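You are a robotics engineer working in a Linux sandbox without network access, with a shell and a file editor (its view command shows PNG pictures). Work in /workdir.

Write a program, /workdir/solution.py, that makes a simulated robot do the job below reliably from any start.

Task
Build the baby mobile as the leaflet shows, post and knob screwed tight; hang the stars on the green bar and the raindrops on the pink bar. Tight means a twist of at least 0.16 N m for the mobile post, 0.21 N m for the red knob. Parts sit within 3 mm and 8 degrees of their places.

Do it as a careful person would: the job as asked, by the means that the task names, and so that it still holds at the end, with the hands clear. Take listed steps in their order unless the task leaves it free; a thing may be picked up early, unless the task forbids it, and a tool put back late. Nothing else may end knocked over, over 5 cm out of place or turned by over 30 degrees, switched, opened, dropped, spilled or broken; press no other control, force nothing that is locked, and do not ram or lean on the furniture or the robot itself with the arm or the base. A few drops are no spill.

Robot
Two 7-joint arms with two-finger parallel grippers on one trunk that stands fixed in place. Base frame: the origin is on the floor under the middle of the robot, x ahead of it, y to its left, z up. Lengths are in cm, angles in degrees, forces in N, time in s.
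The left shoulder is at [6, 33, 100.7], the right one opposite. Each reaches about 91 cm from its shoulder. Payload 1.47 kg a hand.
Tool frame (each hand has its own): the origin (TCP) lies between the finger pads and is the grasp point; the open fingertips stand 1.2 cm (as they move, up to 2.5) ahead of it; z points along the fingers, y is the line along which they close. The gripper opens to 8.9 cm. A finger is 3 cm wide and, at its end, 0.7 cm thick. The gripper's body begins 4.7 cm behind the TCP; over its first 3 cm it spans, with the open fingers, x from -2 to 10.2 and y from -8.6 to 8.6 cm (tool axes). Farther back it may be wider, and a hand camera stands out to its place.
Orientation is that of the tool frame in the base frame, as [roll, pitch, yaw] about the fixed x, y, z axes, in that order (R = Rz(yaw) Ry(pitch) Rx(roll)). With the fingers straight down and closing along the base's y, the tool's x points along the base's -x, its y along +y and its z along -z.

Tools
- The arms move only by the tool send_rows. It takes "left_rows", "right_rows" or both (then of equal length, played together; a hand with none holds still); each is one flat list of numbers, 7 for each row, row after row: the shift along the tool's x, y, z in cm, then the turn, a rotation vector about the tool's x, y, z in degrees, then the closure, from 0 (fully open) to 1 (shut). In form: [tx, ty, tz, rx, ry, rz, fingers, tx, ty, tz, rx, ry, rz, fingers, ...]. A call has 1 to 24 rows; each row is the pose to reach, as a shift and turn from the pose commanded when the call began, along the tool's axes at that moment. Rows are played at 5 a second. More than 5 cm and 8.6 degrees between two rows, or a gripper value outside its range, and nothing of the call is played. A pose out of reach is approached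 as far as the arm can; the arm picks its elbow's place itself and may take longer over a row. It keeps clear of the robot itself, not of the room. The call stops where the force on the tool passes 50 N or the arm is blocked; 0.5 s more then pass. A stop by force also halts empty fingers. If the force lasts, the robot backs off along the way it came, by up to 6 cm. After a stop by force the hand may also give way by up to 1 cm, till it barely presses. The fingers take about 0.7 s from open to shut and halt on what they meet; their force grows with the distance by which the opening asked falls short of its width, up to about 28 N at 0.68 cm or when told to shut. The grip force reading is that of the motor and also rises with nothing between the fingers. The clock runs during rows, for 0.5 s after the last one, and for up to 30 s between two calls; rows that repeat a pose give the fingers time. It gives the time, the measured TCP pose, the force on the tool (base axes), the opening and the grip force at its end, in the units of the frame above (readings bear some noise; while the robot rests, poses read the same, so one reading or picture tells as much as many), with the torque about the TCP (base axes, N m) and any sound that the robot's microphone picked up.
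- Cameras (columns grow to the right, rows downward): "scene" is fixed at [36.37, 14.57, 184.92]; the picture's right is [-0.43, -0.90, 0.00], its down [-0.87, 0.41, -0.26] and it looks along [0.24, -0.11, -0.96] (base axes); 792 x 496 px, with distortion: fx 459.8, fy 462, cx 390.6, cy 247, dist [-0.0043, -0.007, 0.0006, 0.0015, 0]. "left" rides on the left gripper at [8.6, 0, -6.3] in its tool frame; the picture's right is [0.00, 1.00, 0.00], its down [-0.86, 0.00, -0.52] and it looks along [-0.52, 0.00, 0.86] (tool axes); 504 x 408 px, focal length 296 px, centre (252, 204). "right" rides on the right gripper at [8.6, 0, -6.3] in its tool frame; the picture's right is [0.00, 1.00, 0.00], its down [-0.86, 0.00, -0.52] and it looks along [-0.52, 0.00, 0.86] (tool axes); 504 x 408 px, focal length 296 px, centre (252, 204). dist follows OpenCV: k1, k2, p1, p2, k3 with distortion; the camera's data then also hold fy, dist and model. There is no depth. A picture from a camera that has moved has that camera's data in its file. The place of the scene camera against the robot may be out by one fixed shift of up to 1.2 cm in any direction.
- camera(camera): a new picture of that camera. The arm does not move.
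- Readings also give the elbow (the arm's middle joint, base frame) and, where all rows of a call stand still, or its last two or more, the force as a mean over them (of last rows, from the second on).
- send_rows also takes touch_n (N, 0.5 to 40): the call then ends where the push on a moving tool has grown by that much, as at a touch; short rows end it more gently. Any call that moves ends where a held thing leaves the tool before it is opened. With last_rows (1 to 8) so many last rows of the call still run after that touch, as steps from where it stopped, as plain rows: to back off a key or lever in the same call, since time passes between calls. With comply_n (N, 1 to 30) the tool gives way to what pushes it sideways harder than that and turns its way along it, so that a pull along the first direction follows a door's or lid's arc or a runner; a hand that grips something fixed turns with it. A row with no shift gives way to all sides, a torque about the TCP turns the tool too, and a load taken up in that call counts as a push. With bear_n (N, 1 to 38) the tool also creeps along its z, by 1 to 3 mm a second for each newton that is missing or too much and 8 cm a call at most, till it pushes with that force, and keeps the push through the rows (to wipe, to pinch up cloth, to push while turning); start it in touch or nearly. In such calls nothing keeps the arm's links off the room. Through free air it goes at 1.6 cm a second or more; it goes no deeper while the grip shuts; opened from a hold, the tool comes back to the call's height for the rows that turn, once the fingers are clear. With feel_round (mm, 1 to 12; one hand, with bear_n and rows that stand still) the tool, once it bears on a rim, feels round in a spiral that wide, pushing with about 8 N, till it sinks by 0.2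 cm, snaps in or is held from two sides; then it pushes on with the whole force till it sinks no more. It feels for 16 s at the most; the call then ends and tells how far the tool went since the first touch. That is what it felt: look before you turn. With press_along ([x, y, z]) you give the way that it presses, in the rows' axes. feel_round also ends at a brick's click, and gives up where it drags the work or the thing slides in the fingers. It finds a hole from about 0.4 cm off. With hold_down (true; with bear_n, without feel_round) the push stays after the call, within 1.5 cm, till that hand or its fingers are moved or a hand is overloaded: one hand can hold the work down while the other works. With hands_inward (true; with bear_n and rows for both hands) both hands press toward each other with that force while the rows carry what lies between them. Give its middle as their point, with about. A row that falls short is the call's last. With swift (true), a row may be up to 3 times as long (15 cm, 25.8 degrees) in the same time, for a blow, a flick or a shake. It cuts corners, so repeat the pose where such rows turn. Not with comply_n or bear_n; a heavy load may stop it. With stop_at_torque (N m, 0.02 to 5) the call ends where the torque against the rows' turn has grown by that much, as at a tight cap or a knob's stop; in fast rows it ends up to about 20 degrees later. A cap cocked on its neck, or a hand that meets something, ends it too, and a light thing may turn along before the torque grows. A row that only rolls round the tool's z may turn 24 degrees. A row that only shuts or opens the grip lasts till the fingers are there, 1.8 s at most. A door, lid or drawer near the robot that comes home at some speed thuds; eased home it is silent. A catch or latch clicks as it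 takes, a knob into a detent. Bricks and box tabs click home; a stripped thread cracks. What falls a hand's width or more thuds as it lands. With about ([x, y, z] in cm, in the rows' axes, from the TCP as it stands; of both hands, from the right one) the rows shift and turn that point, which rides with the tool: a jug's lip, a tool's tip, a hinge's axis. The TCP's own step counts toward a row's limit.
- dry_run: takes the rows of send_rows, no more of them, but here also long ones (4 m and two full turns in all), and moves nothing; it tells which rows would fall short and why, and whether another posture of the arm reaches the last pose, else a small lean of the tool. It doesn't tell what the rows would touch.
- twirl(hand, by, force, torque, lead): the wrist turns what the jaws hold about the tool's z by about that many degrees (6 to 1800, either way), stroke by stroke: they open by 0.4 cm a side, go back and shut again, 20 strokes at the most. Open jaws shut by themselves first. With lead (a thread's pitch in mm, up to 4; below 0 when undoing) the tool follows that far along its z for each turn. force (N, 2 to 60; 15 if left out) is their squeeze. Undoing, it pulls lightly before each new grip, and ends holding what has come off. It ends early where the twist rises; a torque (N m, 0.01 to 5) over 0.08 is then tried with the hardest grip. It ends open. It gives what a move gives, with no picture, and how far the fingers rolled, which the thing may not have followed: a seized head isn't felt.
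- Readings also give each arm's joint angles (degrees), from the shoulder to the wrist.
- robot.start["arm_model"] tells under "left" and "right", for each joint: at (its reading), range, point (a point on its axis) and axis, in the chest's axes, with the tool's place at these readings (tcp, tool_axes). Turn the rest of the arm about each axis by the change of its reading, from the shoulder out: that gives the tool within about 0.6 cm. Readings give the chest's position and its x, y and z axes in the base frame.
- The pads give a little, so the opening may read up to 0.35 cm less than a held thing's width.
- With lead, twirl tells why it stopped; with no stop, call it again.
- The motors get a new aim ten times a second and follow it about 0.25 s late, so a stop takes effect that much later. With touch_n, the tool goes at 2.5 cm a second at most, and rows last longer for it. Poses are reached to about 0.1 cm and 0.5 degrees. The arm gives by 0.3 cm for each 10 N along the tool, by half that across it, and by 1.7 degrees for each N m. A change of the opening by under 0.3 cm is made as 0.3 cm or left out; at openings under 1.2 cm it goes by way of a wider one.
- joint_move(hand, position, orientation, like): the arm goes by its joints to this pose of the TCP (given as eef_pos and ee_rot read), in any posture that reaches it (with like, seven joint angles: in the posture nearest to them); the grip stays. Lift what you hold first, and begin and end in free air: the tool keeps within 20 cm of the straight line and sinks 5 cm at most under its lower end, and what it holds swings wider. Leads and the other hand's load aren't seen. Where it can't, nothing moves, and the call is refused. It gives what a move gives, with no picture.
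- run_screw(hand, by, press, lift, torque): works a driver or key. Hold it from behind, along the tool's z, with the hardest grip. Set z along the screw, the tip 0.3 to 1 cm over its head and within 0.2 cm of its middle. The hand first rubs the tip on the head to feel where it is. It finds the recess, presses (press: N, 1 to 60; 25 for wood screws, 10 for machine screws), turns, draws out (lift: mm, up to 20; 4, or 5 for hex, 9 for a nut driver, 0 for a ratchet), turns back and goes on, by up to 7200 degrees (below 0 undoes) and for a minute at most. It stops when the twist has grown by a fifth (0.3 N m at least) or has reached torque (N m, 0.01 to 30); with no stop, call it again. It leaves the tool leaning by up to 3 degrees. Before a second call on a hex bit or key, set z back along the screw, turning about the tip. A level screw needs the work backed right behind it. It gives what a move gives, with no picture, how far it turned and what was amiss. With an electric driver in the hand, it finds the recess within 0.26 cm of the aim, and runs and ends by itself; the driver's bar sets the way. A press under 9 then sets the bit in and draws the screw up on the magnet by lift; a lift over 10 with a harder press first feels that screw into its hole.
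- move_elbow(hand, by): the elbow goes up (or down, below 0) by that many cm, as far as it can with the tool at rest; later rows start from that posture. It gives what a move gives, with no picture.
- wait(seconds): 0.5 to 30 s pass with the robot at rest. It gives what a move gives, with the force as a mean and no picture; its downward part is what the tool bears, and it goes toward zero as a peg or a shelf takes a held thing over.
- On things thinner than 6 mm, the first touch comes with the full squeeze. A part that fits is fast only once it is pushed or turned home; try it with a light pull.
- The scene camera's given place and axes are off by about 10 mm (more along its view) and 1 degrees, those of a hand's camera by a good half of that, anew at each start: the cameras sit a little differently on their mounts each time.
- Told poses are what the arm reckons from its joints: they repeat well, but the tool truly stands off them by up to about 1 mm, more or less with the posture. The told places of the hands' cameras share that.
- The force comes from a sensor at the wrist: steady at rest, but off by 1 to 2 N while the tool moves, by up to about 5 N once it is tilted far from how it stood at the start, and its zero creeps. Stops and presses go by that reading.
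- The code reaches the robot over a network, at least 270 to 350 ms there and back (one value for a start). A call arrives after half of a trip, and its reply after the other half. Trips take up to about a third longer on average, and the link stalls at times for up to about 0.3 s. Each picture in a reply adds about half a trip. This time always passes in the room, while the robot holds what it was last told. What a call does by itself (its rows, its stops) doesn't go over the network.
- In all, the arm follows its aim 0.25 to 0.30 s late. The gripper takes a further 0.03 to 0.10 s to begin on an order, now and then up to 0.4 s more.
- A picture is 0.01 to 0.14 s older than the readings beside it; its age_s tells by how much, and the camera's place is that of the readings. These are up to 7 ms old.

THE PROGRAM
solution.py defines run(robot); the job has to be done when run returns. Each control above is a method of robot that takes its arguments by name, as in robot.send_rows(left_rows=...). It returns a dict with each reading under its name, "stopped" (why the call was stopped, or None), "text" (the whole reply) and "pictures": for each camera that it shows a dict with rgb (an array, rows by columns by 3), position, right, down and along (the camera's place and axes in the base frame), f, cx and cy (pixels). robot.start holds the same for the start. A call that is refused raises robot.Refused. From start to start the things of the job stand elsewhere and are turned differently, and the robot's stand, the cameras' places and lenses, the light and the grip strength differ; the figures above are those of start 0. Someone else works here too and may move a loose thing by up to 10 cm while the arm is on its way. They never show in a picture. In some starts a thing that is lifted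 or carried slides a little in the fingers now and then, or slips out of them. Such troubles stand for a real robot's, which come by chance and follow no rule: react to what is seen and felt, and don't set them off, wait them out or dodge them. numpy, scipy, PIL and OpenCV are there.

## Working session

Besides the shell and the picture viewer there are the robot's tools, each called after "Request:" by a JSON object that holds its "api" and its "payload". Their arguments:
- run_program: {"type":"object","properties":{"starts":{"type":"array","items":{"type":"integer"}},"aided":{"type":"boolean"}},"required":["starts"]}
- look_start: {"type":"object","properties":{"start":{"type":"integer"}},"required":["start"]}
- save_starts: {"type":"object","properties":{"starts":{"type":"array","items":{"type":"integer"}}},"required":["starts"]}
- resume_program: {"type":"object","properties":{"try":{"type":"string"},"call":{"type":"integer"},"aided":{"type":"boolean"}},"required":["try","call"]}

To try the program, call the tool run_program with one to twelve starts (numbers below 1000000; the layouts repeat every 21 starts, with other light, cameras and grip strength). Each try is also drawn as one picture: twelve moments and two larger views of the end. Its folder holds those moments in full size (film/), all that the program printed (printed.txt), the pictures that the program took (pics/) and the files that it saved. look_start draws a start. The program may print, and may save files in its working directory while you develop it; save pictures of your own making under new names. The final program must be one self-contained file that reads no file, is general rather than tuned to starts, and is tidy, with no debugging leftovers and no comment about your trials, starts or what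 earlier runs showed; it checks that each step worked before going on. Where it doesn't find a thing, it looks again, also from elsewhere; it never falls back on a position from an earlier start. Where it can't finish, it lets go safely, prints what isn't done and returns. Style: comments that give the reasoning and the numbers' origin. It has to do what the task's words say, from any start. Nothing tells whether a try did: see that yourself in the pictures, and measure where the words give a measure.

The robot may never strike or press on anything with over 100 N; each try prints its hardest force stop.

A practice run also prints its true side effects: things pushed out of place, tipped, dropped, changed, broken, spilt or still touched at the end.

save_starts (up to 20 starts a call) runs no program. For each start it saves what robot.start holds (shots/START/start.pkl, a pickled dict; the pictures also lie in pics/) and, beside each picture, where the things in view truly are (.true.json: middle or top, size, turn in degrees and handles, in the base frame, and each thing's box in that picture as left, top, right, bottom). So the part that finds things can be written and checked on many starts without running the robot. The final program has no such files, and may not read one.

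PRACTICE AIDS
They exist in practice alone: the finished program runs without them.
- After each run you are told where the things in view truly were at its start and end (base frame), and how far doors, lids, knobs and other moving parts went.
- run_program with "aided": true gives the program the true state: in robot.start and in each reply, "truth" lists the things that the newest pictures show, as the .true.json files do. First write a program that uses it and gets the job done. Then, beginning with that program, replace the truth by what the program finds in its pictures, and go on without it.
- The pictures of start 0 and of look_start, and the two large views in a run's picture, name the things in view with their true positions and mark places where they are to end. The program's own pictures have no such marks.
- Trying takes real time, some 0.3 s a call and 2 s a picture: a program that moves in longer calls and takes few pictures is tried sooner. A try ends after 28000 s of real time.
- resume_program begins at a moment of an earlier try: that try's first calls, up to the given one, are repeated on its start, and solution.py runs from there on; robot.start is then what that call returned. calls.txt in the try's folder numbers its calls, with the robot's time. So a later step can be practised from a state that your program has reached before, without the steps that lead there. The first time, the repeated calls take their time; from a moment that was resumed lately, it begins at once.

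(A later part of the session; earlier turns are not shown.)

View /workdir/w/o.jpg

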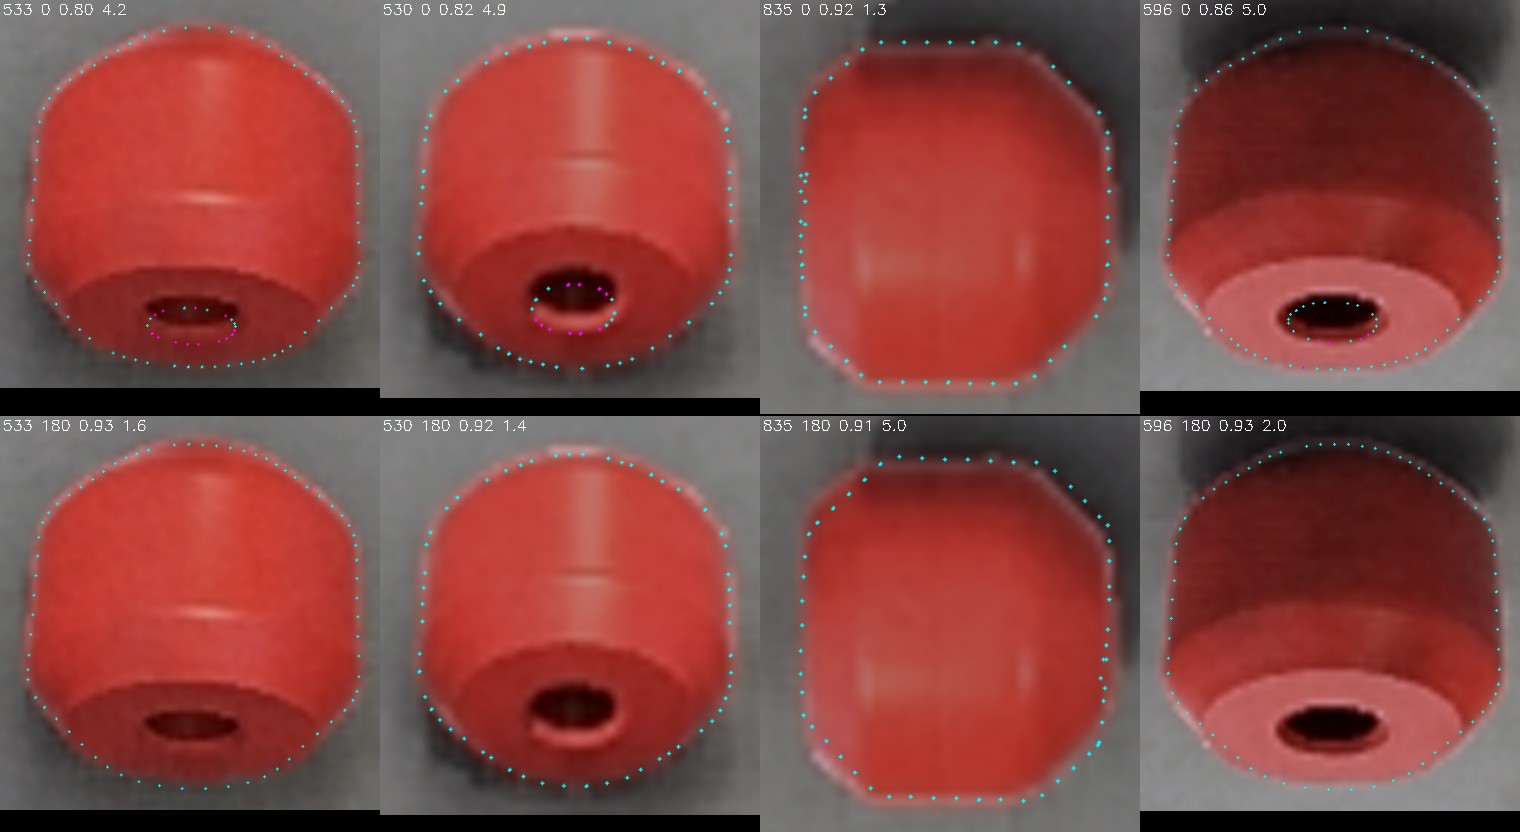

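```bash
cd /workdir; ls; wc -l m/*.py; cat m/0_head.py m/1_parts.py
```

```text
m
mk.sh
pics
runs
shots
solution.py
start0
w
   121 m/0_head.py
   281 m/1_parts.py
   426 m/2_vision.py
   360 m/3_arm.py
   237 m/4_bench.py
   388 m/5_handle.py
   515 m/6_job.py
   130 m/9_dev.py
  2458 total
"""Builds the baby mobile: foot, post, drum, green bar, pink bar, knob, stars, raindrops.

Every part has a solid model. Its outline is fitted to the edges in the pictures, on the table,
in the fingers and on the mobile. A small planner chooses arm, grip and path from those poses.
Each step looks, acts and checks; one that did not work is begun again from a fresh look.

Units are cm, degrees, N and N m. A pose is a 4 x 4 matrix; most functions also take stacks.
"""
import contextlib
import copy
import functools
import itertools
from collections import namedtuple

import cv2
import numpy as np
from scipy.spatial import ConvexHull, cKDTree
from scipy.spatial.transform import Rotation

TABLE = 74.0  # height of the table top
X, Y, Z = np.eye(3)


class Trouble(Exception):
    """An attempt did not work; its step may be begun again from a fresh look."""


# ---------------------------------------------------------------- geometry

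def norm(v):
    return np.linalg.norm(v, axis=-1)


def unit(v):
    return v / np.maximum(norm(v), 1e-9)[..., None]


def ramp(value, zero, one):
    return np.clip((value - zero) / (one - zero), 0, 1)


def wrap(angle, period=360):
    return (angle + period / 2) % period - period / 2


def shift(offset):
    offset = np.asarray(offset, float)
    pose = np.tile(np.eye(4), offset.shape[:-1] + (1, 1))
    pose[..., :3, 3] = offset
    return pose


def turn(rotation_vector):
    vector = np.asarray(rotation_vector, float)
    pose = shift(np.zeros_like(vector))
    pose[..., :3, :3] = Rotation.from_rotvec(vector, degrees=True).as_matrix()
    return pose


def turns(axis, angles):
    return turn(np.outer(angles, axis))


def swing(pose, point, rotation_vector):
    """The pose after a turn about a point, both in the outer frame."""
    return shift(point) @ turn(rotation_vector) @ shift(-point) @ pose


def frame(z, x, origin=(0, 0, 0)):
    z = unit(np.asarray(z, float))
    y = unit(np.cross(z, x))
    pose = shift(origin)
    pose[:3, :3] = np.column_stack([np.cross(y, z), y, z])
    return pose


def place(pose):
    return pose[..., :3, 3]


def rotation_vector(pose):
    return Rotation.from_matrix(pose[..., :3, :3]).as_rotvec(degrees=True)


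def carry(pose, points):
    """Points of the pose's own frame, in the outer frame."""
    return points @ np.swapaxes(pose[..., :3, :3], -1, -2) + place(pose)[..., None, :]


def heading(v):
    return np.degrees(np.arctan2(v[..., 1], v[..., 0]))


def toward(angle):
    return np.array([np.cos(np.radians(angle)), np.sin(np.radians(angle)), 0])


def angle_between(a, b):
    return np.degrees(np.arccos(np.clip(np.sum(unit(a) * unit(b), -1), -1, 1)))


def thin(points, cell):
    """Indices of one point for each grid cell."""
    return np.unique(np.floor(points / cell).astype(int), axis=0, return_index=True)[1]


def grid(reach, cell):
    """Points of a level square grid round the origin."""
    steps = np.arange(-reach, reach, cell)
    return np.stack(np.meshgrid(steps, steps, [0.0]), -1).reshape(-1, 3)


def level_distance(a, b):
    return norm((a - b)[..., :2])


inverse = np.linalg.inv


def alike(a, b, distance, angle):
    return norm(place(a) - place(b)) < distance and norm(rotation_vector(a @ inverse(b))) < angle


# ---------------------------------------------------------------- solid models

class Piece:
    """A convex solid of one colour, with sample points along its edges and on its faces."""

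    def __init__(self, colour, corners):
        corners = np.asarray(corners, float)
        hull = ConvexHull(corners)
        self.colour, self.corners = colour, corners
        self.centre = corners.mean(0)
        self.radius = norm(corners - self.centre).max()
        self.planes = hull.equations[thin(hull.equations + 5e-5, 1e-4)]
        edges, skin = [], []
        for i, (triangle, neighbours) in enumerate(zip(hull.simplices, hull.neighbors)):
            for k, j in enumerate(neighbours):
                if i < j and hull.equations[i, :3] @ hull.equations[j, :3] < 0.99999:
                    a, b = corners[np.delete(triangle, k)]
                    count = int(norm(b - a) / 0.25) + 1
                    rest = np.r_[unit(b - a), self.centre, hull.equations[i], hull.equations[j]]
                    points = a + np.outer((np.arange(count) + 0.5) / count, b - a)
                    edges.append(np.c_[points, np.tile(rest, (count, 1))])
            a, b, c = corners[triangle]
            u, v = np.meshgrid(*(np.linspace(0, 1, int(norm(side) / 0.5) + 2)
                                 for side in (b - a, c - a)))
            inside = u + v <= 1
            skin.append(a + np.outer(u[inside], b - a) + np.outer(v[inside], c - a))
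        self.edges = np.vstack(edges)  # point, direction, piece's centre, the two faces' planes
        self.skin = np.vstack(skin)


def box(colour, xs, ys, zs):
    return Piece(colour, list(itertools.product(xs, ys, zs)))


def lathe(colour, profile, axis=Z, sides=24):
    """A round piece from (radius, position along the axis) pairs."""
    spokes = carry(turns(axis, np.arange(sides) * 360 / sides), Y[None])[:, 0]
    return Piece(colour, np.vstack([r * spokes + h * axis for r, h in profile]))


def hole(radius, height):
    """The mouth of a hole, drawn as a thin disc on its face."""
    return lathe('hole', [(radius, height - 0.01), (radius, height + 0.01)])


# A place to grip: the pads close along the axis, and the fingertips reach past the point by an
# overlap between least and most. The planner prefers grips of low cost.
Grip = namedtuple('Grip', 'point axis width least most cost')
SAME, SPINS = np.eye(4)[None], turns(Z, range(0, 360, 15))


class Shape:
    """A kind of part.

    rests: turns that lay it on a stable side, those that suit the job better first.
    twins: turns that leave it as it was.
    """

    def __init__(self, colour, pieces, rests=SAME, twins=SAME, grips=()):
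        self.colour, self.pieces, self.twins, self.grips = colour, pieces, twins, grips
        self.corners = np.vstack([p.corners for p in pieces])
        self.centre = (self.corners.min(0) + self.corners.max(0)) / 2
        self.radius = norm(self.corners - self.centre).max()
        self.edges = np.vstack([p.edges for p in pieces])
        self.edge_colours = np.concatenate([[p.colour] * len(p.edges) for p in pieces])
        skin = np.vstack([p.skin for p in pieces])
        self.skin = skin[thin(skin, 0.5)]
        rests = np.array(rests) @ shift(-self.centre)
        self.rests = shift(np.outer(-carry(rests, self.corners)[..., 2].min(1), Z)) @ rests

    def distance(self, points):
        """How far the points are outside it: exact off its faces, a little short off its edges."""
        return np.min([(points @ p.planes[:, :3].T + p.planes[:, 3]).max(-1) for p in self.pieces], 0)

    def plus(self, other, pose, colour=None):
        """This shape with another one added to it."""
        added = [Piece(colour or p.colour, carry(pose, p.corners)) for p in other.pieces]
        return Shape(self.colour, self.pieces + added)

    def rolled(self, pose):
        """The pose, and those that look the same but have another side up, about 30 degrees apart."""
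        poses = pose @ self.twins
        return poses[thin(poses[:, 2, :3] + 0.25, 0.5)]

    def rest_of(self, pose):
        """The number of the rest that is nearest to this pose."""
        ups = (pose @ self.twins)[:, 2, :3]
        return int((ups @ self.rests[:, 2, :3].T).max(0).argmax())


def cross_bar(colour, notch):
    """A bar along x; its half-depth notch is on top (notch = 1) or underneath (-1)."""
    def block(xs, zs):  # with its long edges rounded
        return Piece(colour, [*itertools.product(xs, (-1.2, 1.2), np.multiply(zs, 0.88)),
                              *itertools.product(xs, (-1.12, 1.12), zs)])

    pieces = [block((-1.225, 1.225), (0, -0.8 * notch)), hole(0.55, 0), hole(0.55, -0.8 * notch)]
    bead = [(0.43, 12.53), (0.7, 12.88), (0.71, 13.36), (0.3, 13.8)]
    for end in (-1, 1):
        pieces += [block((1.225 * end, 10 * end), (-0.8, 0.8)), lathe('wood', bead, X * end, 12),
                   lathe('wood', [(0.43, 10), (0.43, 12.6)], X * end, 12)]
    # 3.4 cm off the middle the fingers clear the other bar and leave the hole in view.
    grips = [Grip(X * x, axis, width, -0.1, 0.9, x / 3 - 1) for x in (3.4, 5.8, 8.3)
             for axis, width in ((Y, 2.4), (Z, 1.6))]
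    return Shape(colour, pieces, turns(X, (0, 90, 180)), turns(Z, (0, 180)), grips)


def ornament(colour, polygons, middle, edge_rests, body_grips=()):
    """An ornament cut from 1.6 cm board: its ring round the z axis, its body toward -x."""
    ring = [[r * toward(b) for r in (1.15, 1.8) for b in (a, a + 15)] for a in range(0, 360, 15)]
    pieces = [Piece(colour, [corner + z * Z for corner in polygon for z in (-0.8, 0.8)])
              for polygon in ring + polygons]
    rests = [np.eye(4)] + [frame(-toward(a), Z).T for a in edge_rests]
    grips = [Grip(0 * X, toward(90 + a), 3.6, -0.1, 0.9, abs(a) / 40) for a in range(-45, 46, 15)]
    grips += [Grip(middle, Z, 1.6, 0, 1.2, 1), *body_grips]
    return Shape(colour, pieces, rests, turns(X, (0, 180)), grips)


def star():
    middle = -4.17 * X
    arm = ((0, 0), (1.6, -36), (2.78, -3.5), (2.78, 3.5), (1.6, 36))
    arms = [[middle + r * toward(a + b) for r, b in arm] for a in range(0, 360, 72)]
    # Its points are farther apart than a pad is wide, so the body's edge gives no firm grip.
    return ornament('yellow', arms, middle, (180, 108))


def raindrop():
    middle = -5.45 * X
    outline = [middle + 2.3 * toward(a) for a in range(60, 301, 10)]
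    outline += [-1.65 * X + y * Y for y in (-0.5, 0.5)]
    grips = [Grip(middle, toward(90 + a), 4.6, -0.1, 0.9, 0.8) for a in (-15, 0, 15)]
    return ornament('blue', [outline], middle, (82,), grips)


# Outer sizes are those of the parts; the inner ones were measured in close pictures of them.
FOOT = Shape('wood', [lathe('wood', [(7.5, 0), (7.52, 2.0), (7.2, 2.4)], sides=64),
                      lathe('steel', [(0.4, 2.4), (0.4, 3.7)], sides=12)],
             twins=SPINS, grips=[Grip(3.2 * Z, Y, 0.8, -0.25, 0.55, 0)])
# Lying, the post rests on its base and the end of its shaft. From above, the fingers only reach
# the shaft's last centimetre before the stud meets the palm.
POST = Shape('wood', [lathe('wood', [(2.2, 0), (2.2, 1.7), (1.25, 3.0)], sides=32),
                      lathe('wood', [(1.25, 3.0), (1.25, 17.0)]),
                      lathe('wood', [(0.5, 17.0), (0.5, 21.5)], sides=16),
                      lathe('steel', [(0.37, 21.5), (0.37, 22.8)], sides=12)],
             turns(Y, (0, 93.5)), SPINS,
             [Grip(Z * h, Y, 2.5, 0.35, 1.2, abs(h - 9) / 8) for h in (4.6, 7, 9.5, 12, 14.5)]
             + [Grip(Z * 16.45, Y, 2.5, 0.5, 0.55, 1.5), Grip(Z, Y, 4.4, 0.2, 1.2, 2)])
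DRUM = Shape('white', [lathe('shade', [(2.8, -1.45), (2.8, 1.45)], sides=40),
                       *(lathe('white', [(2.8, z), (2.8, 0.98 * z)], sides=40) for z in (-1.5, 1.5)),
                       hole(0.55, 1.5), hole(0.55, -1.5)],
             turns(Y, (0, 90)), np.vstack([SPINS, turn(180 * Y) @ SPINS]),
             [Grip(0 * Z, Y, 5.6, -0.3, 0.9, 0)])
# The knob also lies still on either of its two bevels.
KNOB = Shape('red', [lathe('red', [(1.06, -1.4), (1.6, -0.82), (1.6, 0.68), (0.89, 1.4)]),
                     hole(0.42, -1.4)],
             turns(Y, (0, 90, 180, 47, 134)), SPINS,
             [Grip(0 * Z, Y, 3.2, 0, 0.6, 0), Grip(0 * Z, Z, 2.8, 0.4, 1.0, 1)])
GREEN, PINK, STAR, RAINDROP = cross_bar('green', 1), cross_bar('pink', -1), star(), raindrop()
# The leaflet is a 42 cm sheet that leans back over its base; its lower edge is the x axis.
LEAN = np.tan(np.radians(30))
LEAFLET = Shape('paper', [Piece('paper', [(x, y + (z - 0.3) * LEAN, z) for x in (-21, 21)
                                          for y in (0, 0.1) for z in (0.3, 26.5)]),
                          box('mask', (-21, 21), (0.8, 19.3), (0, 0.1))])

# Where each part belongs in the foot's frame, from stacking their heights. The leaflet shows each
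# ring midway between the bar's end and the bead; its middle hangs 0.72 cm under the peg's axis.
PLAY = 0.72
HUNG = turns(Z, (0, 180, 90, 270)) @ frame(X, Z, (11.26, 0, 23.2 - PLAY))
PLACES = {POST: [shift(2.4 * Z)], DRUM: [shift(20.9 * Z)], GREEN: [shift(23.2 * Z)],
          PINK: [shift(23.2 * Z) @ turn(90 * Z)], KNOB: [shift(25.4 * Z)],
          STAR: HUNG[:2], RAINDROP: HUNG[2:]}
# The room that the mobile takes up, whichever way its bars point.
ENVELOPE = Shape('mask', [lathe('mask', [(radius, low), (radius, high)])
                          for radius, low, high in ((7.5, 0, 2.4), (2.2, 0, 26.8), (13.8, 22.4, 24))])


class Body:
    """A thing and where it is: in the base frame or, while it is held, in its tool's frame."""

    def __init__(self, name, shape, pose=None, holder=None):
        self.name, self.shape, self.pose, self.holder = name, shape, pose, holder
        self.sure = False  # whether a hand's camera has seen it there

    def at(self, pose):
        return Body(self.name, self.shape, pose, self.holder)

    def seen_from(self, view):
        """Its pose in the base frame at the time of that picture."""
        return view.tool @ self.pose if self.holder else self.pose

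    @property
    def middle(self):
        return carry(self.pose, self.shape.centre[None])[0]

    @property
    def height(self):
        """Of its lowest point over the table."""
        return carry(self.pose, self.shape.corners)[:, 2].min() - TABLE

    def laid_flat(self):
        """As it would lie on the table, on the stable side that is nearest to its pose."""
        ups = (self.shape.rests[:, None] @ self.shape.twins)[..., 2, :3].reshape(-1, 3) @ self.pose[:3, :3].T
        up = ups[ups[:, 2].argmax()]
        level = self.at(swing(self.pose, self.middle, unit(np.cross(up, Z)) * angle_between(up, Z)))
        return self.at(shift(-level.height * Z) @ level.pose)


# ---------------------------------------------------------------- the hand's own shape

OPEN = 8.88  # widest opening
PAD = 1.5    # half a finger's width


def fingertip(gap):
    """How far the fingertips stand ahead of the TCP: the linkage draws them back as it opens."""
    return np.interp(gap, (0, 1.3, 2.7, 4.5, 6.2, OPEN), (2.44, 2.51, 2.53, 2.39, 2.1, 1.26))


# Each finger as its camera sees it, from the pad's face and the tip; fitted to many pictures.
# Pieces of the colour 'mask' only hide things.
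FINGERS = [Shape('black', [box('black', (-1.61, 1.61), (side * 0.055, side * 0.67), (-3.0, -0.44)),
                           box('black', (-1.39, 1.39), (side * -0.025, side * 0.055), (-5.5, -0.35)),
                           box('mask', (-1.3, 1.75), (side * 0.055, side * 1.0), (-6.5, -2.3)),
                           box('mask', (-1.0, 2.0), (side * 0.3, side * 4.5), (-8.0, -4.0))])
           for side in (-1, 1)]


def hand_balls(gap):
    """Balls (x, y, z, radius) in the tool frame that fill the hand at this opening."""
    tip, balls = fingertip(gap), []
    knuckle = np.array([np.interp(gap, (1.8, OPEN), ends) for ends in ((4.6, 7.2), (-4.7, -6.8))])
    for side in (-1, 1):
        balls += [(x, side * (gap / 2 + y), tip, 0) for x in (-PAD, PAD) for y in (0, 0.7)]
        for xs, depths, r in (((-1.15, 0, 1.15), (0.35, 1.0), 0.35),
                              ((-0.85, 0.85), (1.7, 2.7, 3.7), 0.65)):
            balls += [(x, side * (gap / 2 + r), tip - d, r) for x in xs for d in depths]
        for y, z in np.linspace((gap / 2 + 1.6, tip - 5), knuckle, 3):
            balls.append((0, side * y, z, 1.5))
        balls += [(0, side * 2.8, -7.3, 2.6), (0, side * 1.6, -11.5, 3.8)]
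    balls += [(0, 0, -7.3, 2.6), (-4.3, 0, -10.2, 2.5), (9.2, 0, -8.3, 2.1), (6.3, 0, -10.2, 1.5)]
    return np.array(balls + [(0, 0, z, 4.2) for z in (-16, -20, -24)])


class Holds(namedtuple('Holds', 'poses widths prices')):
    """Ways to hold a part: the tool's poses in the part's frame, and the widths between the pads."""

    def where(self, choice):
        return Holds(*(field[choice] for field in self))

    def dearer(self, extra):
        """With these prices added: the cheapest first, and those of infinite price left out."""
        prices = self.prices + extra
        order = np.argsort(prices)[:np.isfinite(prices).sum()]
        return Holds(self.poses, self.widths, prices).where(order)

    @property
    def count(self):
        return len(self.prices)


@functools.cache
def holds_of(shape):
    """Each grip from every side, at several depths, in the pads' middle or toward their edges."""
    around = (turns(Y, range(0, 360, 15))[:, None] @ turns(Z, (0, 180))).reshape(-1, 4, 4)
    found = []
    for grip in shape.grips:
        facing = X if grip.axis @ Z else Z
        base = frame(facing, np.cross(grip.axis, facing), grip.point)
        balls = hand_balls(grip.width + 0.6)
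        for overlap in np.arange(grip.most, grip.least - 0.01, -0.2):
            for aside in (0, -0.8, 0.8):
                poses = base @ around @ shift((aside, 0, overlap - fingertip(grip.width)))
                poses = poses[(shape.distance(carry(poses, balls[:, :3])) - balls[:, 3]).min(1) > 0.19]
                # A part's origin is its hole, which the camera should see.
                hidden = ramp(-place(inverse(poses))[:, 0], 1, 3)
                prices = grip.cost + 2 * (grip.most - overlap) + 0.8 * abs(aside) + hidden
                found += [(twin @ poses, np.full(len(poses), grip.width), prices) for twin in shape.twins]
    holds = Holds(*map(np.concatenate, zip(*found)))
    return holds.where(thin(holds.poses.reshape(-1, 16) + 0.0123, 0.05))
```

```bash
cd /workdir; cat m/2_vision.py
```

```text
# ---------------------------------------------------------------- pictures

# Hue (middle, half-width) and the saturation at which a colour starts and is sure, once the table
# has been balanced to grey. Pink is washed out to pale lilac where the light glances off it.
HUES = {'wood': (34, 13, 0.22, 0.38), 'yellow': (50, 9, 0.30, 0.50), 'green': (120, 30, 0.15, 0.35),
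        'blue': (205, 20, 0.22, 0.42), 'pink': (325, 26, 0.08, 0.25), 'red': (2, 11, 0.35, 0.58)}


def tint(colour, rgb):
    """How much each pixel looks like that colour, from 0 to 1; the table is (1, 1, 1)."""
    hue, saturation, value = np.moveaxis(cv2.cvtColor(rgb, cv2.COLOR_RGB2HSV), -1, 0)
    if colour in HUES:
        middle, width, faint, sure = HUES[colour]
        return (ramp(np.abs(wrap(hue - middle)), width + 5, width - 3)
                * ramp(saturation, faint, sure) * ramp(value, 0.1, 0.25))
    if colour == 'ink':
        return ramp(saturation, 0.25, 0.45)
    if colour == 'black':
        return ramp(value, 0.7, 0.3)
    if colour == 'grey':
        return ramp(saturation, 0.2, 0.1) * ramp(value, 0.3, 0.5) * ramp(value, 1.45, 1.25)
    # Upright paper catches less light than the white drum's top.
    return ramp(saturation, 0.3, 0.2) * ramp(value, 1.03, 1.2 if colour == 'paper' else 1.4)


def in_work_area(points, nearest=40, farthest=115, spread=72):
    """Whether points lie in the sector ahead of the robot where its table can be."""
    distance = norm(points[..., :2])
    return (distance > nearest) & (distance < farthest) & (np.abs(heading(points)) < spread)


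class Camera:
    """A camera's pose in the frame that carries it: as told, and a correction that is fitted."""

    def __init__(self, picture, carrier=np.eye(4)):
        self.told = inverse(carrier) @ frame(picture['along'], picture['right'], picture['position'])
        self.error = np.eye(4)


class View:
    """One picture, with the pose of the tool that took it and that tool's fingers."""

    def __init__(self, picture, camera, tool=np.eye(4), fingers=()):
        self.camera, self.tool, self.fingers = camera, tool, list(fingers)
        self.matrix = np.array([[picture['f'], 0, picture['cx'] - 0.5],
                                [0, picture.get('fy', picture['f']), picture['cy'] - 0.5], [0, 0, 1]])
        self.rgb = picture['rgb'].astype(np.float32)
        if 'dist' in picture:
            self.rgb = cv2.undistort(self.rgb, self.matrix, np.asarray(picture['dist']))
        self.size = np.array(self.rgb.shape[1::-1])
        self.rgb /= np.float32(self.table_colour())

    def without_fingers(self):
        view = copy.copy(self)
        view.fingers = []
        return view

    def table_colour(self):
        """The grey table shows this picture's colour cast and exposure."""
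        pixels = np.mgrid[:self.size[0]:4, :self.size[1]:4].reshape(2, -1).T
        rays, eye = self.rays(pixels) @ self.pose[:3, :3].T, place(self.pose)
        spots = eye + rays * ((TABLE - eye[2]) / np.minimum(rays[:, 2:], -1e-3))
        on_table = in_work_area(spots, 58, 95, 55)
        colours = self.rgb[pixels[:, 1], pixels[:, 0]][on_table if on_table.mean() > 0.1 else ...]
        colours = np.vstack([colours[colours.min(1) > 45], (128, 128, 128)])
        hues, cast = colours / colours.mean(1, keepdims=True), np.ones(3)
        for spread in (0.25, 0.12, 0.06):
            distance = norm(hues - cast)
            grey = distance <= max(spread, distance.min())
            cast = np.median(hues[grey], 0)
        return cast * np.median(colours[grey].mean(1))

    @property
    def pose(self):
        return self.tool @ self.camera.told @ self.camera.error

    def pixels(self, local):
        """Pixels of points in the camera's frame; those behind it land outside the picture."""
        scaled = local / np.maximum(local[..., 2:], 1e-3)
        return np.where(local[..., 2:] > 1, (scaled @ self.matrix.T)[..., :2], -1e4)

    def project(self, points):
        return self.pixels(carry(inverse(self.pose), points))

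    def rays(self, pixels):
        """Rays in the camera's frame, each of depth 1."""
        return np.c_[pixels, np.ones(len(pixels))] @ inverse(self.matrix).T

    def inside(self, pixels, border=5):
        return ((pixels > border) & (pixels < self.size - 1 - border)).all(-1)

    def sample(self, layer, points):
        """A layer's values at the points' pixels; zero outside the picture."""
        column, row = np.moveaxis(np.clip(self.project(points) + 1.5, 0, self.size + 1).astype(int), -1, 0)
        return np.pad(layer, 1)[row, column]

    def uncovered(self, bodies):
        """1 for the pixels that show neither these bodies nor the fingers."""
        layer = np.ones(self.rgb.shape[:2], np.float32)
        for body in (*bodies, *self.fingers):
            for piece in body.shape.pieces:
                local = carry(inverse(self.pose) @ body.seen_from(self), piece.corners)
                if local[:, 2].max() > 1.5:
                    pixels = self.pixels(np.maximum(local, (-np.inf, -np.inf, 1.5)))
                    cv2.fillConvexPoly(layer, cv2.convexHull(np.int32(pixels + 0.5)), 0)
        return layer

    def cast(self, pixels, bodies):
        """Depth and colour of the first piece along each pixel's ray."""
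        rays = self.rays(pixels)
        depth, colour = np.full(len(rays), np.inf), np.full(len(rays), '', 'U8')
        for body in (*bodies, *self.fingers):
            to_body = inverse(body.seen_from(self)) @ self.pose
            eye, ways = place(to_body), rays @ to_body[:3, :3].T
            lines = unit(ways)

            def passing(solid):
                offset = solid.centre - eye
                return np.flatnonzero(offset @ offset - (lines @ offset) ** 2 < solid.radius ** 2)

            for piece in body.shape.pieces if len(passing(body.shape)) else ():
                near = passing(piece)
                slope = ways[near] @ piece.planes[:, :3].T + 1e-12
                reach = -(piece.planes[:, :3] @ eye + piece.planes[:, 3]) / slope
                enter = np.where(slope < 0, reach, 0).max(1)
                hit = (enter < np.where(slope > 0, reach, np.inf).min(1)) & (enter < depth[near])
                depth[near[hit]], colour[near[hit]] = enter[hit], piece.colour
        return depth, colour


# ---------------------------------------------------------------- fitting outlines to edges

class Outline:
    """Points of a body's outline that a view should show, each with the colours on its two sides."""

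    def __init__(self, view, body, others):
        self.view, self.body = view, body
        edges, colours = body.shape.edges, body.shape.edge_colours
        eye = np.r_[place(inverse(body.seen_from(view)) @ view.pose), 1]
        rim = ((edges[:, 9:13] @ eye > 0) != (edges[:, 13:17] @ eye > 0)) & (colours != 'mask')
        self.edges, inner = edges[rim], colours[rim]
        local, pixels, normals = self.projected()
        keep = np.flatnonzero(view.inside(pixels))
        keep = keep[thin(np.c_[pixels[keep], np.round(normals[keep]) * 2.5], 2.5)]
        depth, outer = view.cast(pixels[keep] + 1.5 * normals[keep], [body, *others])
        shown = (depth > local[keep, 2] - 0.3) & (outer != inner[keep]) & (outer != 'mask')
        self.edges, self.inner, self.outer = self.edges[keep[shown]], inner[keep[shown]], outer[shown]

    def projected(self):
        """The points in the camera's frame, their pixels, and their outward normals in the picture."""
        pose = inverse(self.view.pose) @ self.body.seen_from(self.view)
        local = carry(pose, self.edges[:, :3])
        across = np.cross(local, self.edges[:, 3:6] @ pose[:3, :3].T)
        across *= np.sign(np.sum(across * (local - carry(pose, self.edges[:, 6:9])), 1))[:, None]
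        return local, self.view.pixels(local), unit(across[:, :2])

    def search(self, reach):
        """Looks for each point's edge within reach (cm) along its normal.

        Returns the points, normals, offsets in pixels, and how convincing each edge is (0 to 1).
        """
        local, pixels, normals = self.projected()
        step = np.maximum(reach * self.view.matrix[0, 0] / np.maximum(local[:, 2], 1) / 12, 0.5)
        along = np.arange(-16, 17) * step[:, None]
        spots = (pixels[:, None] + along[..., None] * normals[:, None]).astype(np.float32)
        rgb = cv2.remap(self.view.rgb, spots[..., 0], spots[..., 1], cv2.INTER_LINEAR,
                        borderMode=cv2.BORDER_REPLICATE)
        # Shading darkens a part's side and the table at its foot, so hue tells more than brightness.
        hues = 1.5 * rgb / (rgb.mean(-1, keepdims=True) + 0.5)
        signal = np.where(np.isin(self.inner, list(HUES))[:, None, None], hues, rgb)
        change = norm(signal[:, 5:-3] - signal[:, 3:-5])
        # The right edge has the part's colour on its inner side only; a hole, on its outer side.
        fits = np.full(change.shape, 0.7)
        for colour in {*self.inner, *self.outer} & {*HUES, 'white', 'paper', 'black'}:
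            score = tint(colour, rgb)
            drop = score[:, :-8] - score[:, 8:]
            fits[self.inner == colour] = drop[self.inner == colour]
            mouth = (self.inner == 'hole') & (self.outer == colour)
            fits[mouth] = 0.5 - 0.5 * drop[mouth]
        merit = np.sqrt(change) * (np.maximum(fits, 0) + 0.15)
        best = (merit * (1 - 0.5 * np.linspace(-1, 1, 25) ** 2)).argmax(1)
        rows = np.arange(len(best))
        window = np.clip(best[:, None] + np.arange(-2, 3), 0, 24)
        weights = change[rows[:, None], window] ** 4 + 1e-12
        offset = ((weights * window).sum(1) / weights.sum(1) - 12) * step
        return local, normals, offset, ramp(merit[rows, best], 0.05, 0.25)


class Fit(namedtuple('Fit', 'body good bad rough')):
    """A fitted body, and how many of its outline points do and do not lie on an edge.

    rough: the mean square of their distances from the edges, each cut off at 1.4 mm.
    """

    @property
    def support(self):
        return self.good / (self.good + self.bad + 5)

    @property
    def worth(self):
        """For comparing fits of one thing: few misses tell more than many hits."""
        return self.good ** 0.5 * self.support ** 3


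# How far a pose may well be off: three shifts, and three turns about the body's middle.
FIXED = (1e-4,) * 6
LEVEL = (1, 1, 1e-4, 1e-4, 1e-4, 15)  # on the table, as it lay before
LYING = (1, 1, 0.1, 0.7, 0.7, 15)     # on the table
LEANING = (1.5, 1.5, 1, 12, 12, 15)   # on some other part
GRIPPED = (0.6, 0.1, 0.5, 2, 8, 2)    # between the pads, in the tool's axes
STANDING = (1, 1, 0.1, 0.3, 0.3, 10)  # the mobile
UPRIGHT = (1, 1, 0.3, 0.3, 0.3, 1)    # a screw on its stud


def fit(bodies, slacks, views, others=(), reaches=(1.2, 0.6, 0.3, 0.15), camera=None):
    """Moves the bodies' outlines onto the edges in the views, by robust least squares.

    Returns a Fit for each body and leaves the given ones as they are. A camera that is given
    has its error fitted too.
    """
    first, bodies = bodies, [body.at(body.pose) for body in bodies]
    slack = np.r_[np.ravel(slacks), (0.6, 0.6, 0.6, 0.7, 0.7, 0.7) if camera else FIXED]
    for reach in reaches:
        outlines = [(k, Outline(view, body, [b for b in (*bodies, *others) if b is not body]))
                    for k, body in enumerate(bodies) for view in views]
        for _ in range(3):
            pairs = [(b.middle - a.middle, b.pose @ inverse(a.pose)) for a, b in zip(first, bodies)]
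            error = camera.error if camera else np.eye(4)
            moved = np.concatenate([np.r_[offset, rotation_vector(turned)]
                                    for offset, turned in pairs + [(place(error), error)]])
            matrix, vector = np.diag(slack ** -2.0), -moved / slack ** 2
            good, bad, rough = np.zeros((3, len(bodies)))
            for k, outline in outlines:
                if not len(outline.edges):
                    continue
                view, body = outline.view, bodies[k]
                local, normals, offset, merit = outline.search(reach)
                scale = view.matrix[0, 0] / np.maximum(local[:, 2], 1)
                pull = np.c_[normals, -np.sum(normals * local[:, :2], 1) / local[:, 2]] * scale[:, None]
                to_camera = inverse(view.pose) @ body.seen_from(view) @ inverse(body.pose)
                lever = local - carry(to_camera, body.middle[None])
                rows = np.zeros((len(local), len(slack)))
                rows[:, 6 * k:6 * k + 3] = pull @ to_camera[:3, :3]
                rows[:, 6 * k + 3:6 * k + 6] = np.radians(np.cross(lever, pull) @ to_camera[:3, :3])
                rows[:, -6:] = -np.c_[pull, np.radians(np.cross(local, pull))]
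                # Neighbouring points share their errors, so each counts as if it were 2 px off.
                spread = 0.7 + 0.35 * reach * scale
                weight = merit / (1 + (offset / spread) ** 2) ** 2 / (1.3 + spread) ** 2
                matrix += rows.T @ (rows * weight[:, None])
                vector += rows.T @ (offset * weight)
                agree = merit * ramp(np.abs(offset) - 0.04 * scale, 2.0, 1.0)
                good[k] += agree.sum()
                bad[k] += (1 - agree).sum()
                rough[k] += np.minimum((offset / scale) ** 2, 0.02).sum()
            steps = np.linalg.solve(matrix, vector).reshape(-1, 6)
            for body, step in zip(bodies, steps):
                body.pose = shift(step[:3]) @ swing(body.pose, body.middle, step[3:])
            if camera:
                camera.error = camera.error @ shift(steps[-1, :3]) @ turn(steps[-1, 3:])
    return [Fit(*values) for values in zip(bodies, good, bad, (rough + 0.02) / (good + bad + 1))]


def refit(body, views, others, reaches=(1.2, 0.6, 0.3, 0.15)):
    """Fits a loose body flat on the table, or on something else if the edges clearly say so."""
    flat = body.laid_flat()
    result, = fit([flat], [LYING], views, others, reaches)
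    if result.support < 0.9 and abs(flat.middle[2] - body.middle[2]) > 0.2:
        raised, = fit([body], [LYING], views, others, reaches)
        result = raised if raised.worth > 1.1 * result.worth else result
    if result.support < 0.9 and len(views) > 1:
        leaning, = fit([body], [LEANING], views, others, (2.0, *reaches))
        if leaning.worth > 1.25 * result.worth and leaning.support > 0.7 and leaning.body.height > -0.25:
            return leaning
    return result


def hole_shown(view, poses):
    """For poses of the knob: above 0 if the view shows its hole there, below 0 if it fails to.

    The hole is 60 to 90 % darker than all of the face round it; a shadow, 35 % at the most.
    """
    ring = SPINS[::3, :3, 0]
    points = carry(poses, np.vstack([0.25 * ring, 0.85 * ring]) - 1.4 * Z)
    facing = np.sum(unit(place(poses) - place(view.pose)) * poses[:, :3, 2], 1)
    red = view.sample(view.rgb[..., 0], points)
    dark = 1 - red[:, :8].min(1) / (np.sort(red[:, 8:], 1)[:, 1] + 1e-3)
    in_sight = view.sample(tint('red', view.rgb), points[:, 8:]).mean(1) ** 2
    return ramp(facing, 0.2, 0.5) * in_sight * (dark - 0.42)


def knob_up(knob, before, views, others):
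    """The knob is nearly a ball: its hole narrows the choice, then the least rough outline wins."""
    axis = Z if before is None else before[:3, 2]
    poses = np.vstack([(SPINS if abs(rest[2, 2]) < 0.9 else SAME) @ rest for rest in KNOB.rests])
    poses = shift(knob.middle * (X + Y) + (TABLE + knob.height * (knob.height > 1)) * Z) @ poses
    shown = sum(hole_shown(view, poses) for view in views)
    # The outlines differ by 1 mm, which is under a pixel from more than 30 cm away.
    near = [view for view in views if norm(place(view.pose) - knob.middle) < 30]
    fits = [fit([knob.at(pose)], [(1, 1, 0.3, 0.7, 0.7, 15)], near or views, others, (0.4, 0.2))[0]
            for pose in poses[shown > shown.max() - 0.1]]
    habit = 0.8 if near else 0.1
    return min(fits, key=lambda each: each.rough * (habit if each.body.pose[:3, 2] @ axis > 0.94 else 1))


def way_up(result, before, views, others):
    """Settles which side of a fitted knob or bar is up; their outlines change little as they roll."""
    shape, best = result and result.body.shape, None
    if shape is KNOB:
        best = knob_up(result.body, before, views, others)
    elif shape in (GREEN, PINK) and result.support < 0.9:
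        fits = [fit([result.body.at(pose)], [LEANING], views, others, (0.8, 0.4, 0.15))[0]
                for pose in result.body.pose @ turns(X, range(0, 360, 30))]
        best = max((each for each in fits if each.support > 0.9 and each.worth > 1.25 * result.worth),
                   key=lambda each: each.worth, default=None)
    return refit(best.body, views, others, (0.3, 0.15)) if best else result


# ---------------------------------------------------------------- finding things

def probes(shape, rest):
    """Points on the top of a resting shape, and points on the table around it."""
    skin = carry(rest, np.vstack([0.85 * p.skin + 0.15 * p.centre for p in shape.pieces
                                  if p.colour == shape.colour]))
    inner = skin[skin[:, 2] > 0.3 * skin[:, 2].max()]
    footprint = carry(rest, shape.skin) * (X + Y)
    cell = max(0.7, shape.radius / 8)
    around = grid(shape.radius + 2 * cell, 0.4)
    outer = around[np.abs(cKDTree(footprint).query(around)[0] - 1.3 * cell) < 0.2]
    return inner[thin(inner, cell)], outer[thin(outer, 1.5 * cell)] + 0.5 * Z


def guesses(view, shape, others, spots):
    """(score, pose) for ways the shape may lie on the spots: its colour on it, grey round it."""
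    shown = view.uncovered(others)
    own, grey = tint(shape.colour, view.rgb) * shown, tint('grey', view.rgb) * shown
    if shape.colour == 'wood':  # the parts are brighter than the table, the furniture's legs darker
        own *= ramp(view.rgb.max(-1), 0.2, 1.0)
    spots = spots[thin(spots, max(0.6, shape.radius / 12))]
    found = []
    for rest in shape.rests:
        inner, outer = probes(shape, rest)
        cross = carry(rest, shape.centre[None]) + 0.9 * np.array([X, Y, -X, -Y, 0 * Z])
        ring = carry(SPINS, np.array([(shape.radius + 1.5) * X]))[:, 0]
        near = spots[view.sample(own, spots[:, None] + cross).max(1) > 0.3]
        near = near[view.sample(grey, near[:, None] + ring).mean(1) > 0.12]
        upright = len(shape.twins) > 2 and abs(rest[2, 2]) > 0.9
        yaws = turns(Z, [0] if upright else np.arange(0, 360, np.clip(100 / shape.radius, 6, 30)))
        scores = np.array([
            view.sample(1.5 * own - 0.5 * shown, near[:, None] + carry(yaw, inner)).mean(1)
            + view.sample(0.5 * grey - own, near[:, None] + carry(yaw, outer)).mean(1) for yaw in yaws])
        for _ in range(3 if len(near) else 0):
            j, i = np.unravel_index(scores.argmax(), scores.shape)
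            found.append((scores[j, i], shift(near[i]) @ yaws[j] @ rest))
            scores[np.ix_(yaws[:, 0, :2] @ yaws[j, 0, :2] > 0, norm(near - near[i]) < shape.radius)] = -1
    return found


def leaflet_guesses(view, shape, others, spots):
    """Its paper is as pale as the robot's arms, so the leaflet is known by its printed pictures."""
    def on_sheet(*rows):  # (height, places across), read off a picture of it
        return np.array([(x, (z - 0.3) * LEAN, z) for z, xs in rows for x in xs])

    printed = on_sheet((19, (-17, -13)), (12.6, (-15, -5, 5, 15)), (9.7, (-15, -5, 5, 15)),
                       (6.3, (-10,)), (4.2, (9, 11)), (2.3, (-10,)))
    blank = on_sheet((2, (-19, -15, -4, 0, 4, 16, 19)), (5.5, (-19, -15, -4, 16, 19)))
    paper, grey = tint('paper', view.rgb) * view.uncovered(others), tint('grey', view.rgb)
    ink = cv2.dilate(tint('ink', view.rgb), np.ones((5, 5), np.uint8))
    spots = spots[thin(spots, 1.0)]
    spots = spots[view.sample(paper, spots + 3 * Z) > 0.2]
    if not len(spots):
        return []
    poses = (shift(spots)[:, None] @ turns(Z, range(-160, -10, 3))).reshape(-1, 4, 4)
    scores = (view.sample(ink, carry(poses, printed)).mean(1)
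              * view.sample(paper * (1 - ink), carry(poses, blank)).mean(1)
              * view.sample(grey, carry(poses, np.outer(range(-18, 19, 6), X) - 2 * Y)).mean(1))
    return [(scores.max() ** (1 / 3), poses[scores.argmax()])]


def locate(body, views, others, spots):
    """The best Fit of the body on any of the spots, or None if it is not in the views."""
    guess = leaflet_guesses if body.shape is LEAFLET else guesses
    found = [each for view in views for each in guess(view, body.shape, others, spots)]
    found.sort(key=lambda each: -each[0])
    best, most, rests = None, 0, []
    reaches = (max(1.2, body.shape.radius / 8), 1.0, 0.5, 0.15)
    for score, pose in found:
        rests.append(body.shape.rest_of(pose))
        if score > max(0.3, 0.6 * found[0][0]) and rests.count(rests[-1]) <= 4:
            result = refit(body.at(pose), views, others, reaches)
            # Some rests differ only in a hole or notch; the usual one wins unless the edges object.
            worth = result.worth * score ** 0.5 * (1 if rests[-1] else 1.1)
            known = any(b.shape is body.shape and norm(b.middle - result.body.middle) < 2 for b in others)
            if result.support > 0.45 and worth > most and not known:
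                best, most = result, worth
    return way_up(best, body.pose, views, others)


def table_sides(view, points):
    """Half-planes (a, b, c), with a x + b y + c < 0 on the table that the points rest on.

    Its top measures 130 x 72 cm. Each pair of sides is tried at every place round the points, and
    only what lies between all the well-marked pairs counts as table.
    """
    rgb = cv2.GaussianBlur(view.rgb, (0, 0), 0.8)

    def pairs(normal, width):
        along, across = points @ normal, points @ np.cross(Z, normal)
        offsets = np.arange(along.max() - width, along.min(), 0.4)
        line = np.outer(np.linspace(across.min(), across.max(), 60), np.cross(Z, normal)) + TABLE * Z
        marks = np.zeros(len(offsets))
        for side, outward in ((offsets, -0.8), (offsets + width, 0.8)) if len(offsets) else ():
            inner, outer, deep = (np.dstack([view.sample(rgb[..., c], line + np.outer(side + step, normal)[:, None])
                                             for c in range(3)]) for step in (-outward, outward, -4 * outward))
            step = norm(inner - outer) - norm(inner - deep)  # the table itself is plain
            marks += (ramp(step, 0.02, 0.2) * tint('grey', inner) * outer.any(-1)).mean(1)
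        return [(mark, [np.r_[-normal[:2], offset], np.r_[normal[:2], -offset - width]])
                for mark, offset in zip(marks, offsets)]

    def well_marked(found):
        best = max(mark for mark, _ in found)
        return np.vstack([sides for mark, sides in found if mark >= 0.9 * best - 0.08])

    long_sides = well_marked([pair for yaw in range(-60, 61) for pair in pairs(toward(yaw), 72)])
    return np.vstack([long_sides, well_marked(pairs(toward(heading(long_sides[1::2].mean(0)) + 90), 130))])
```

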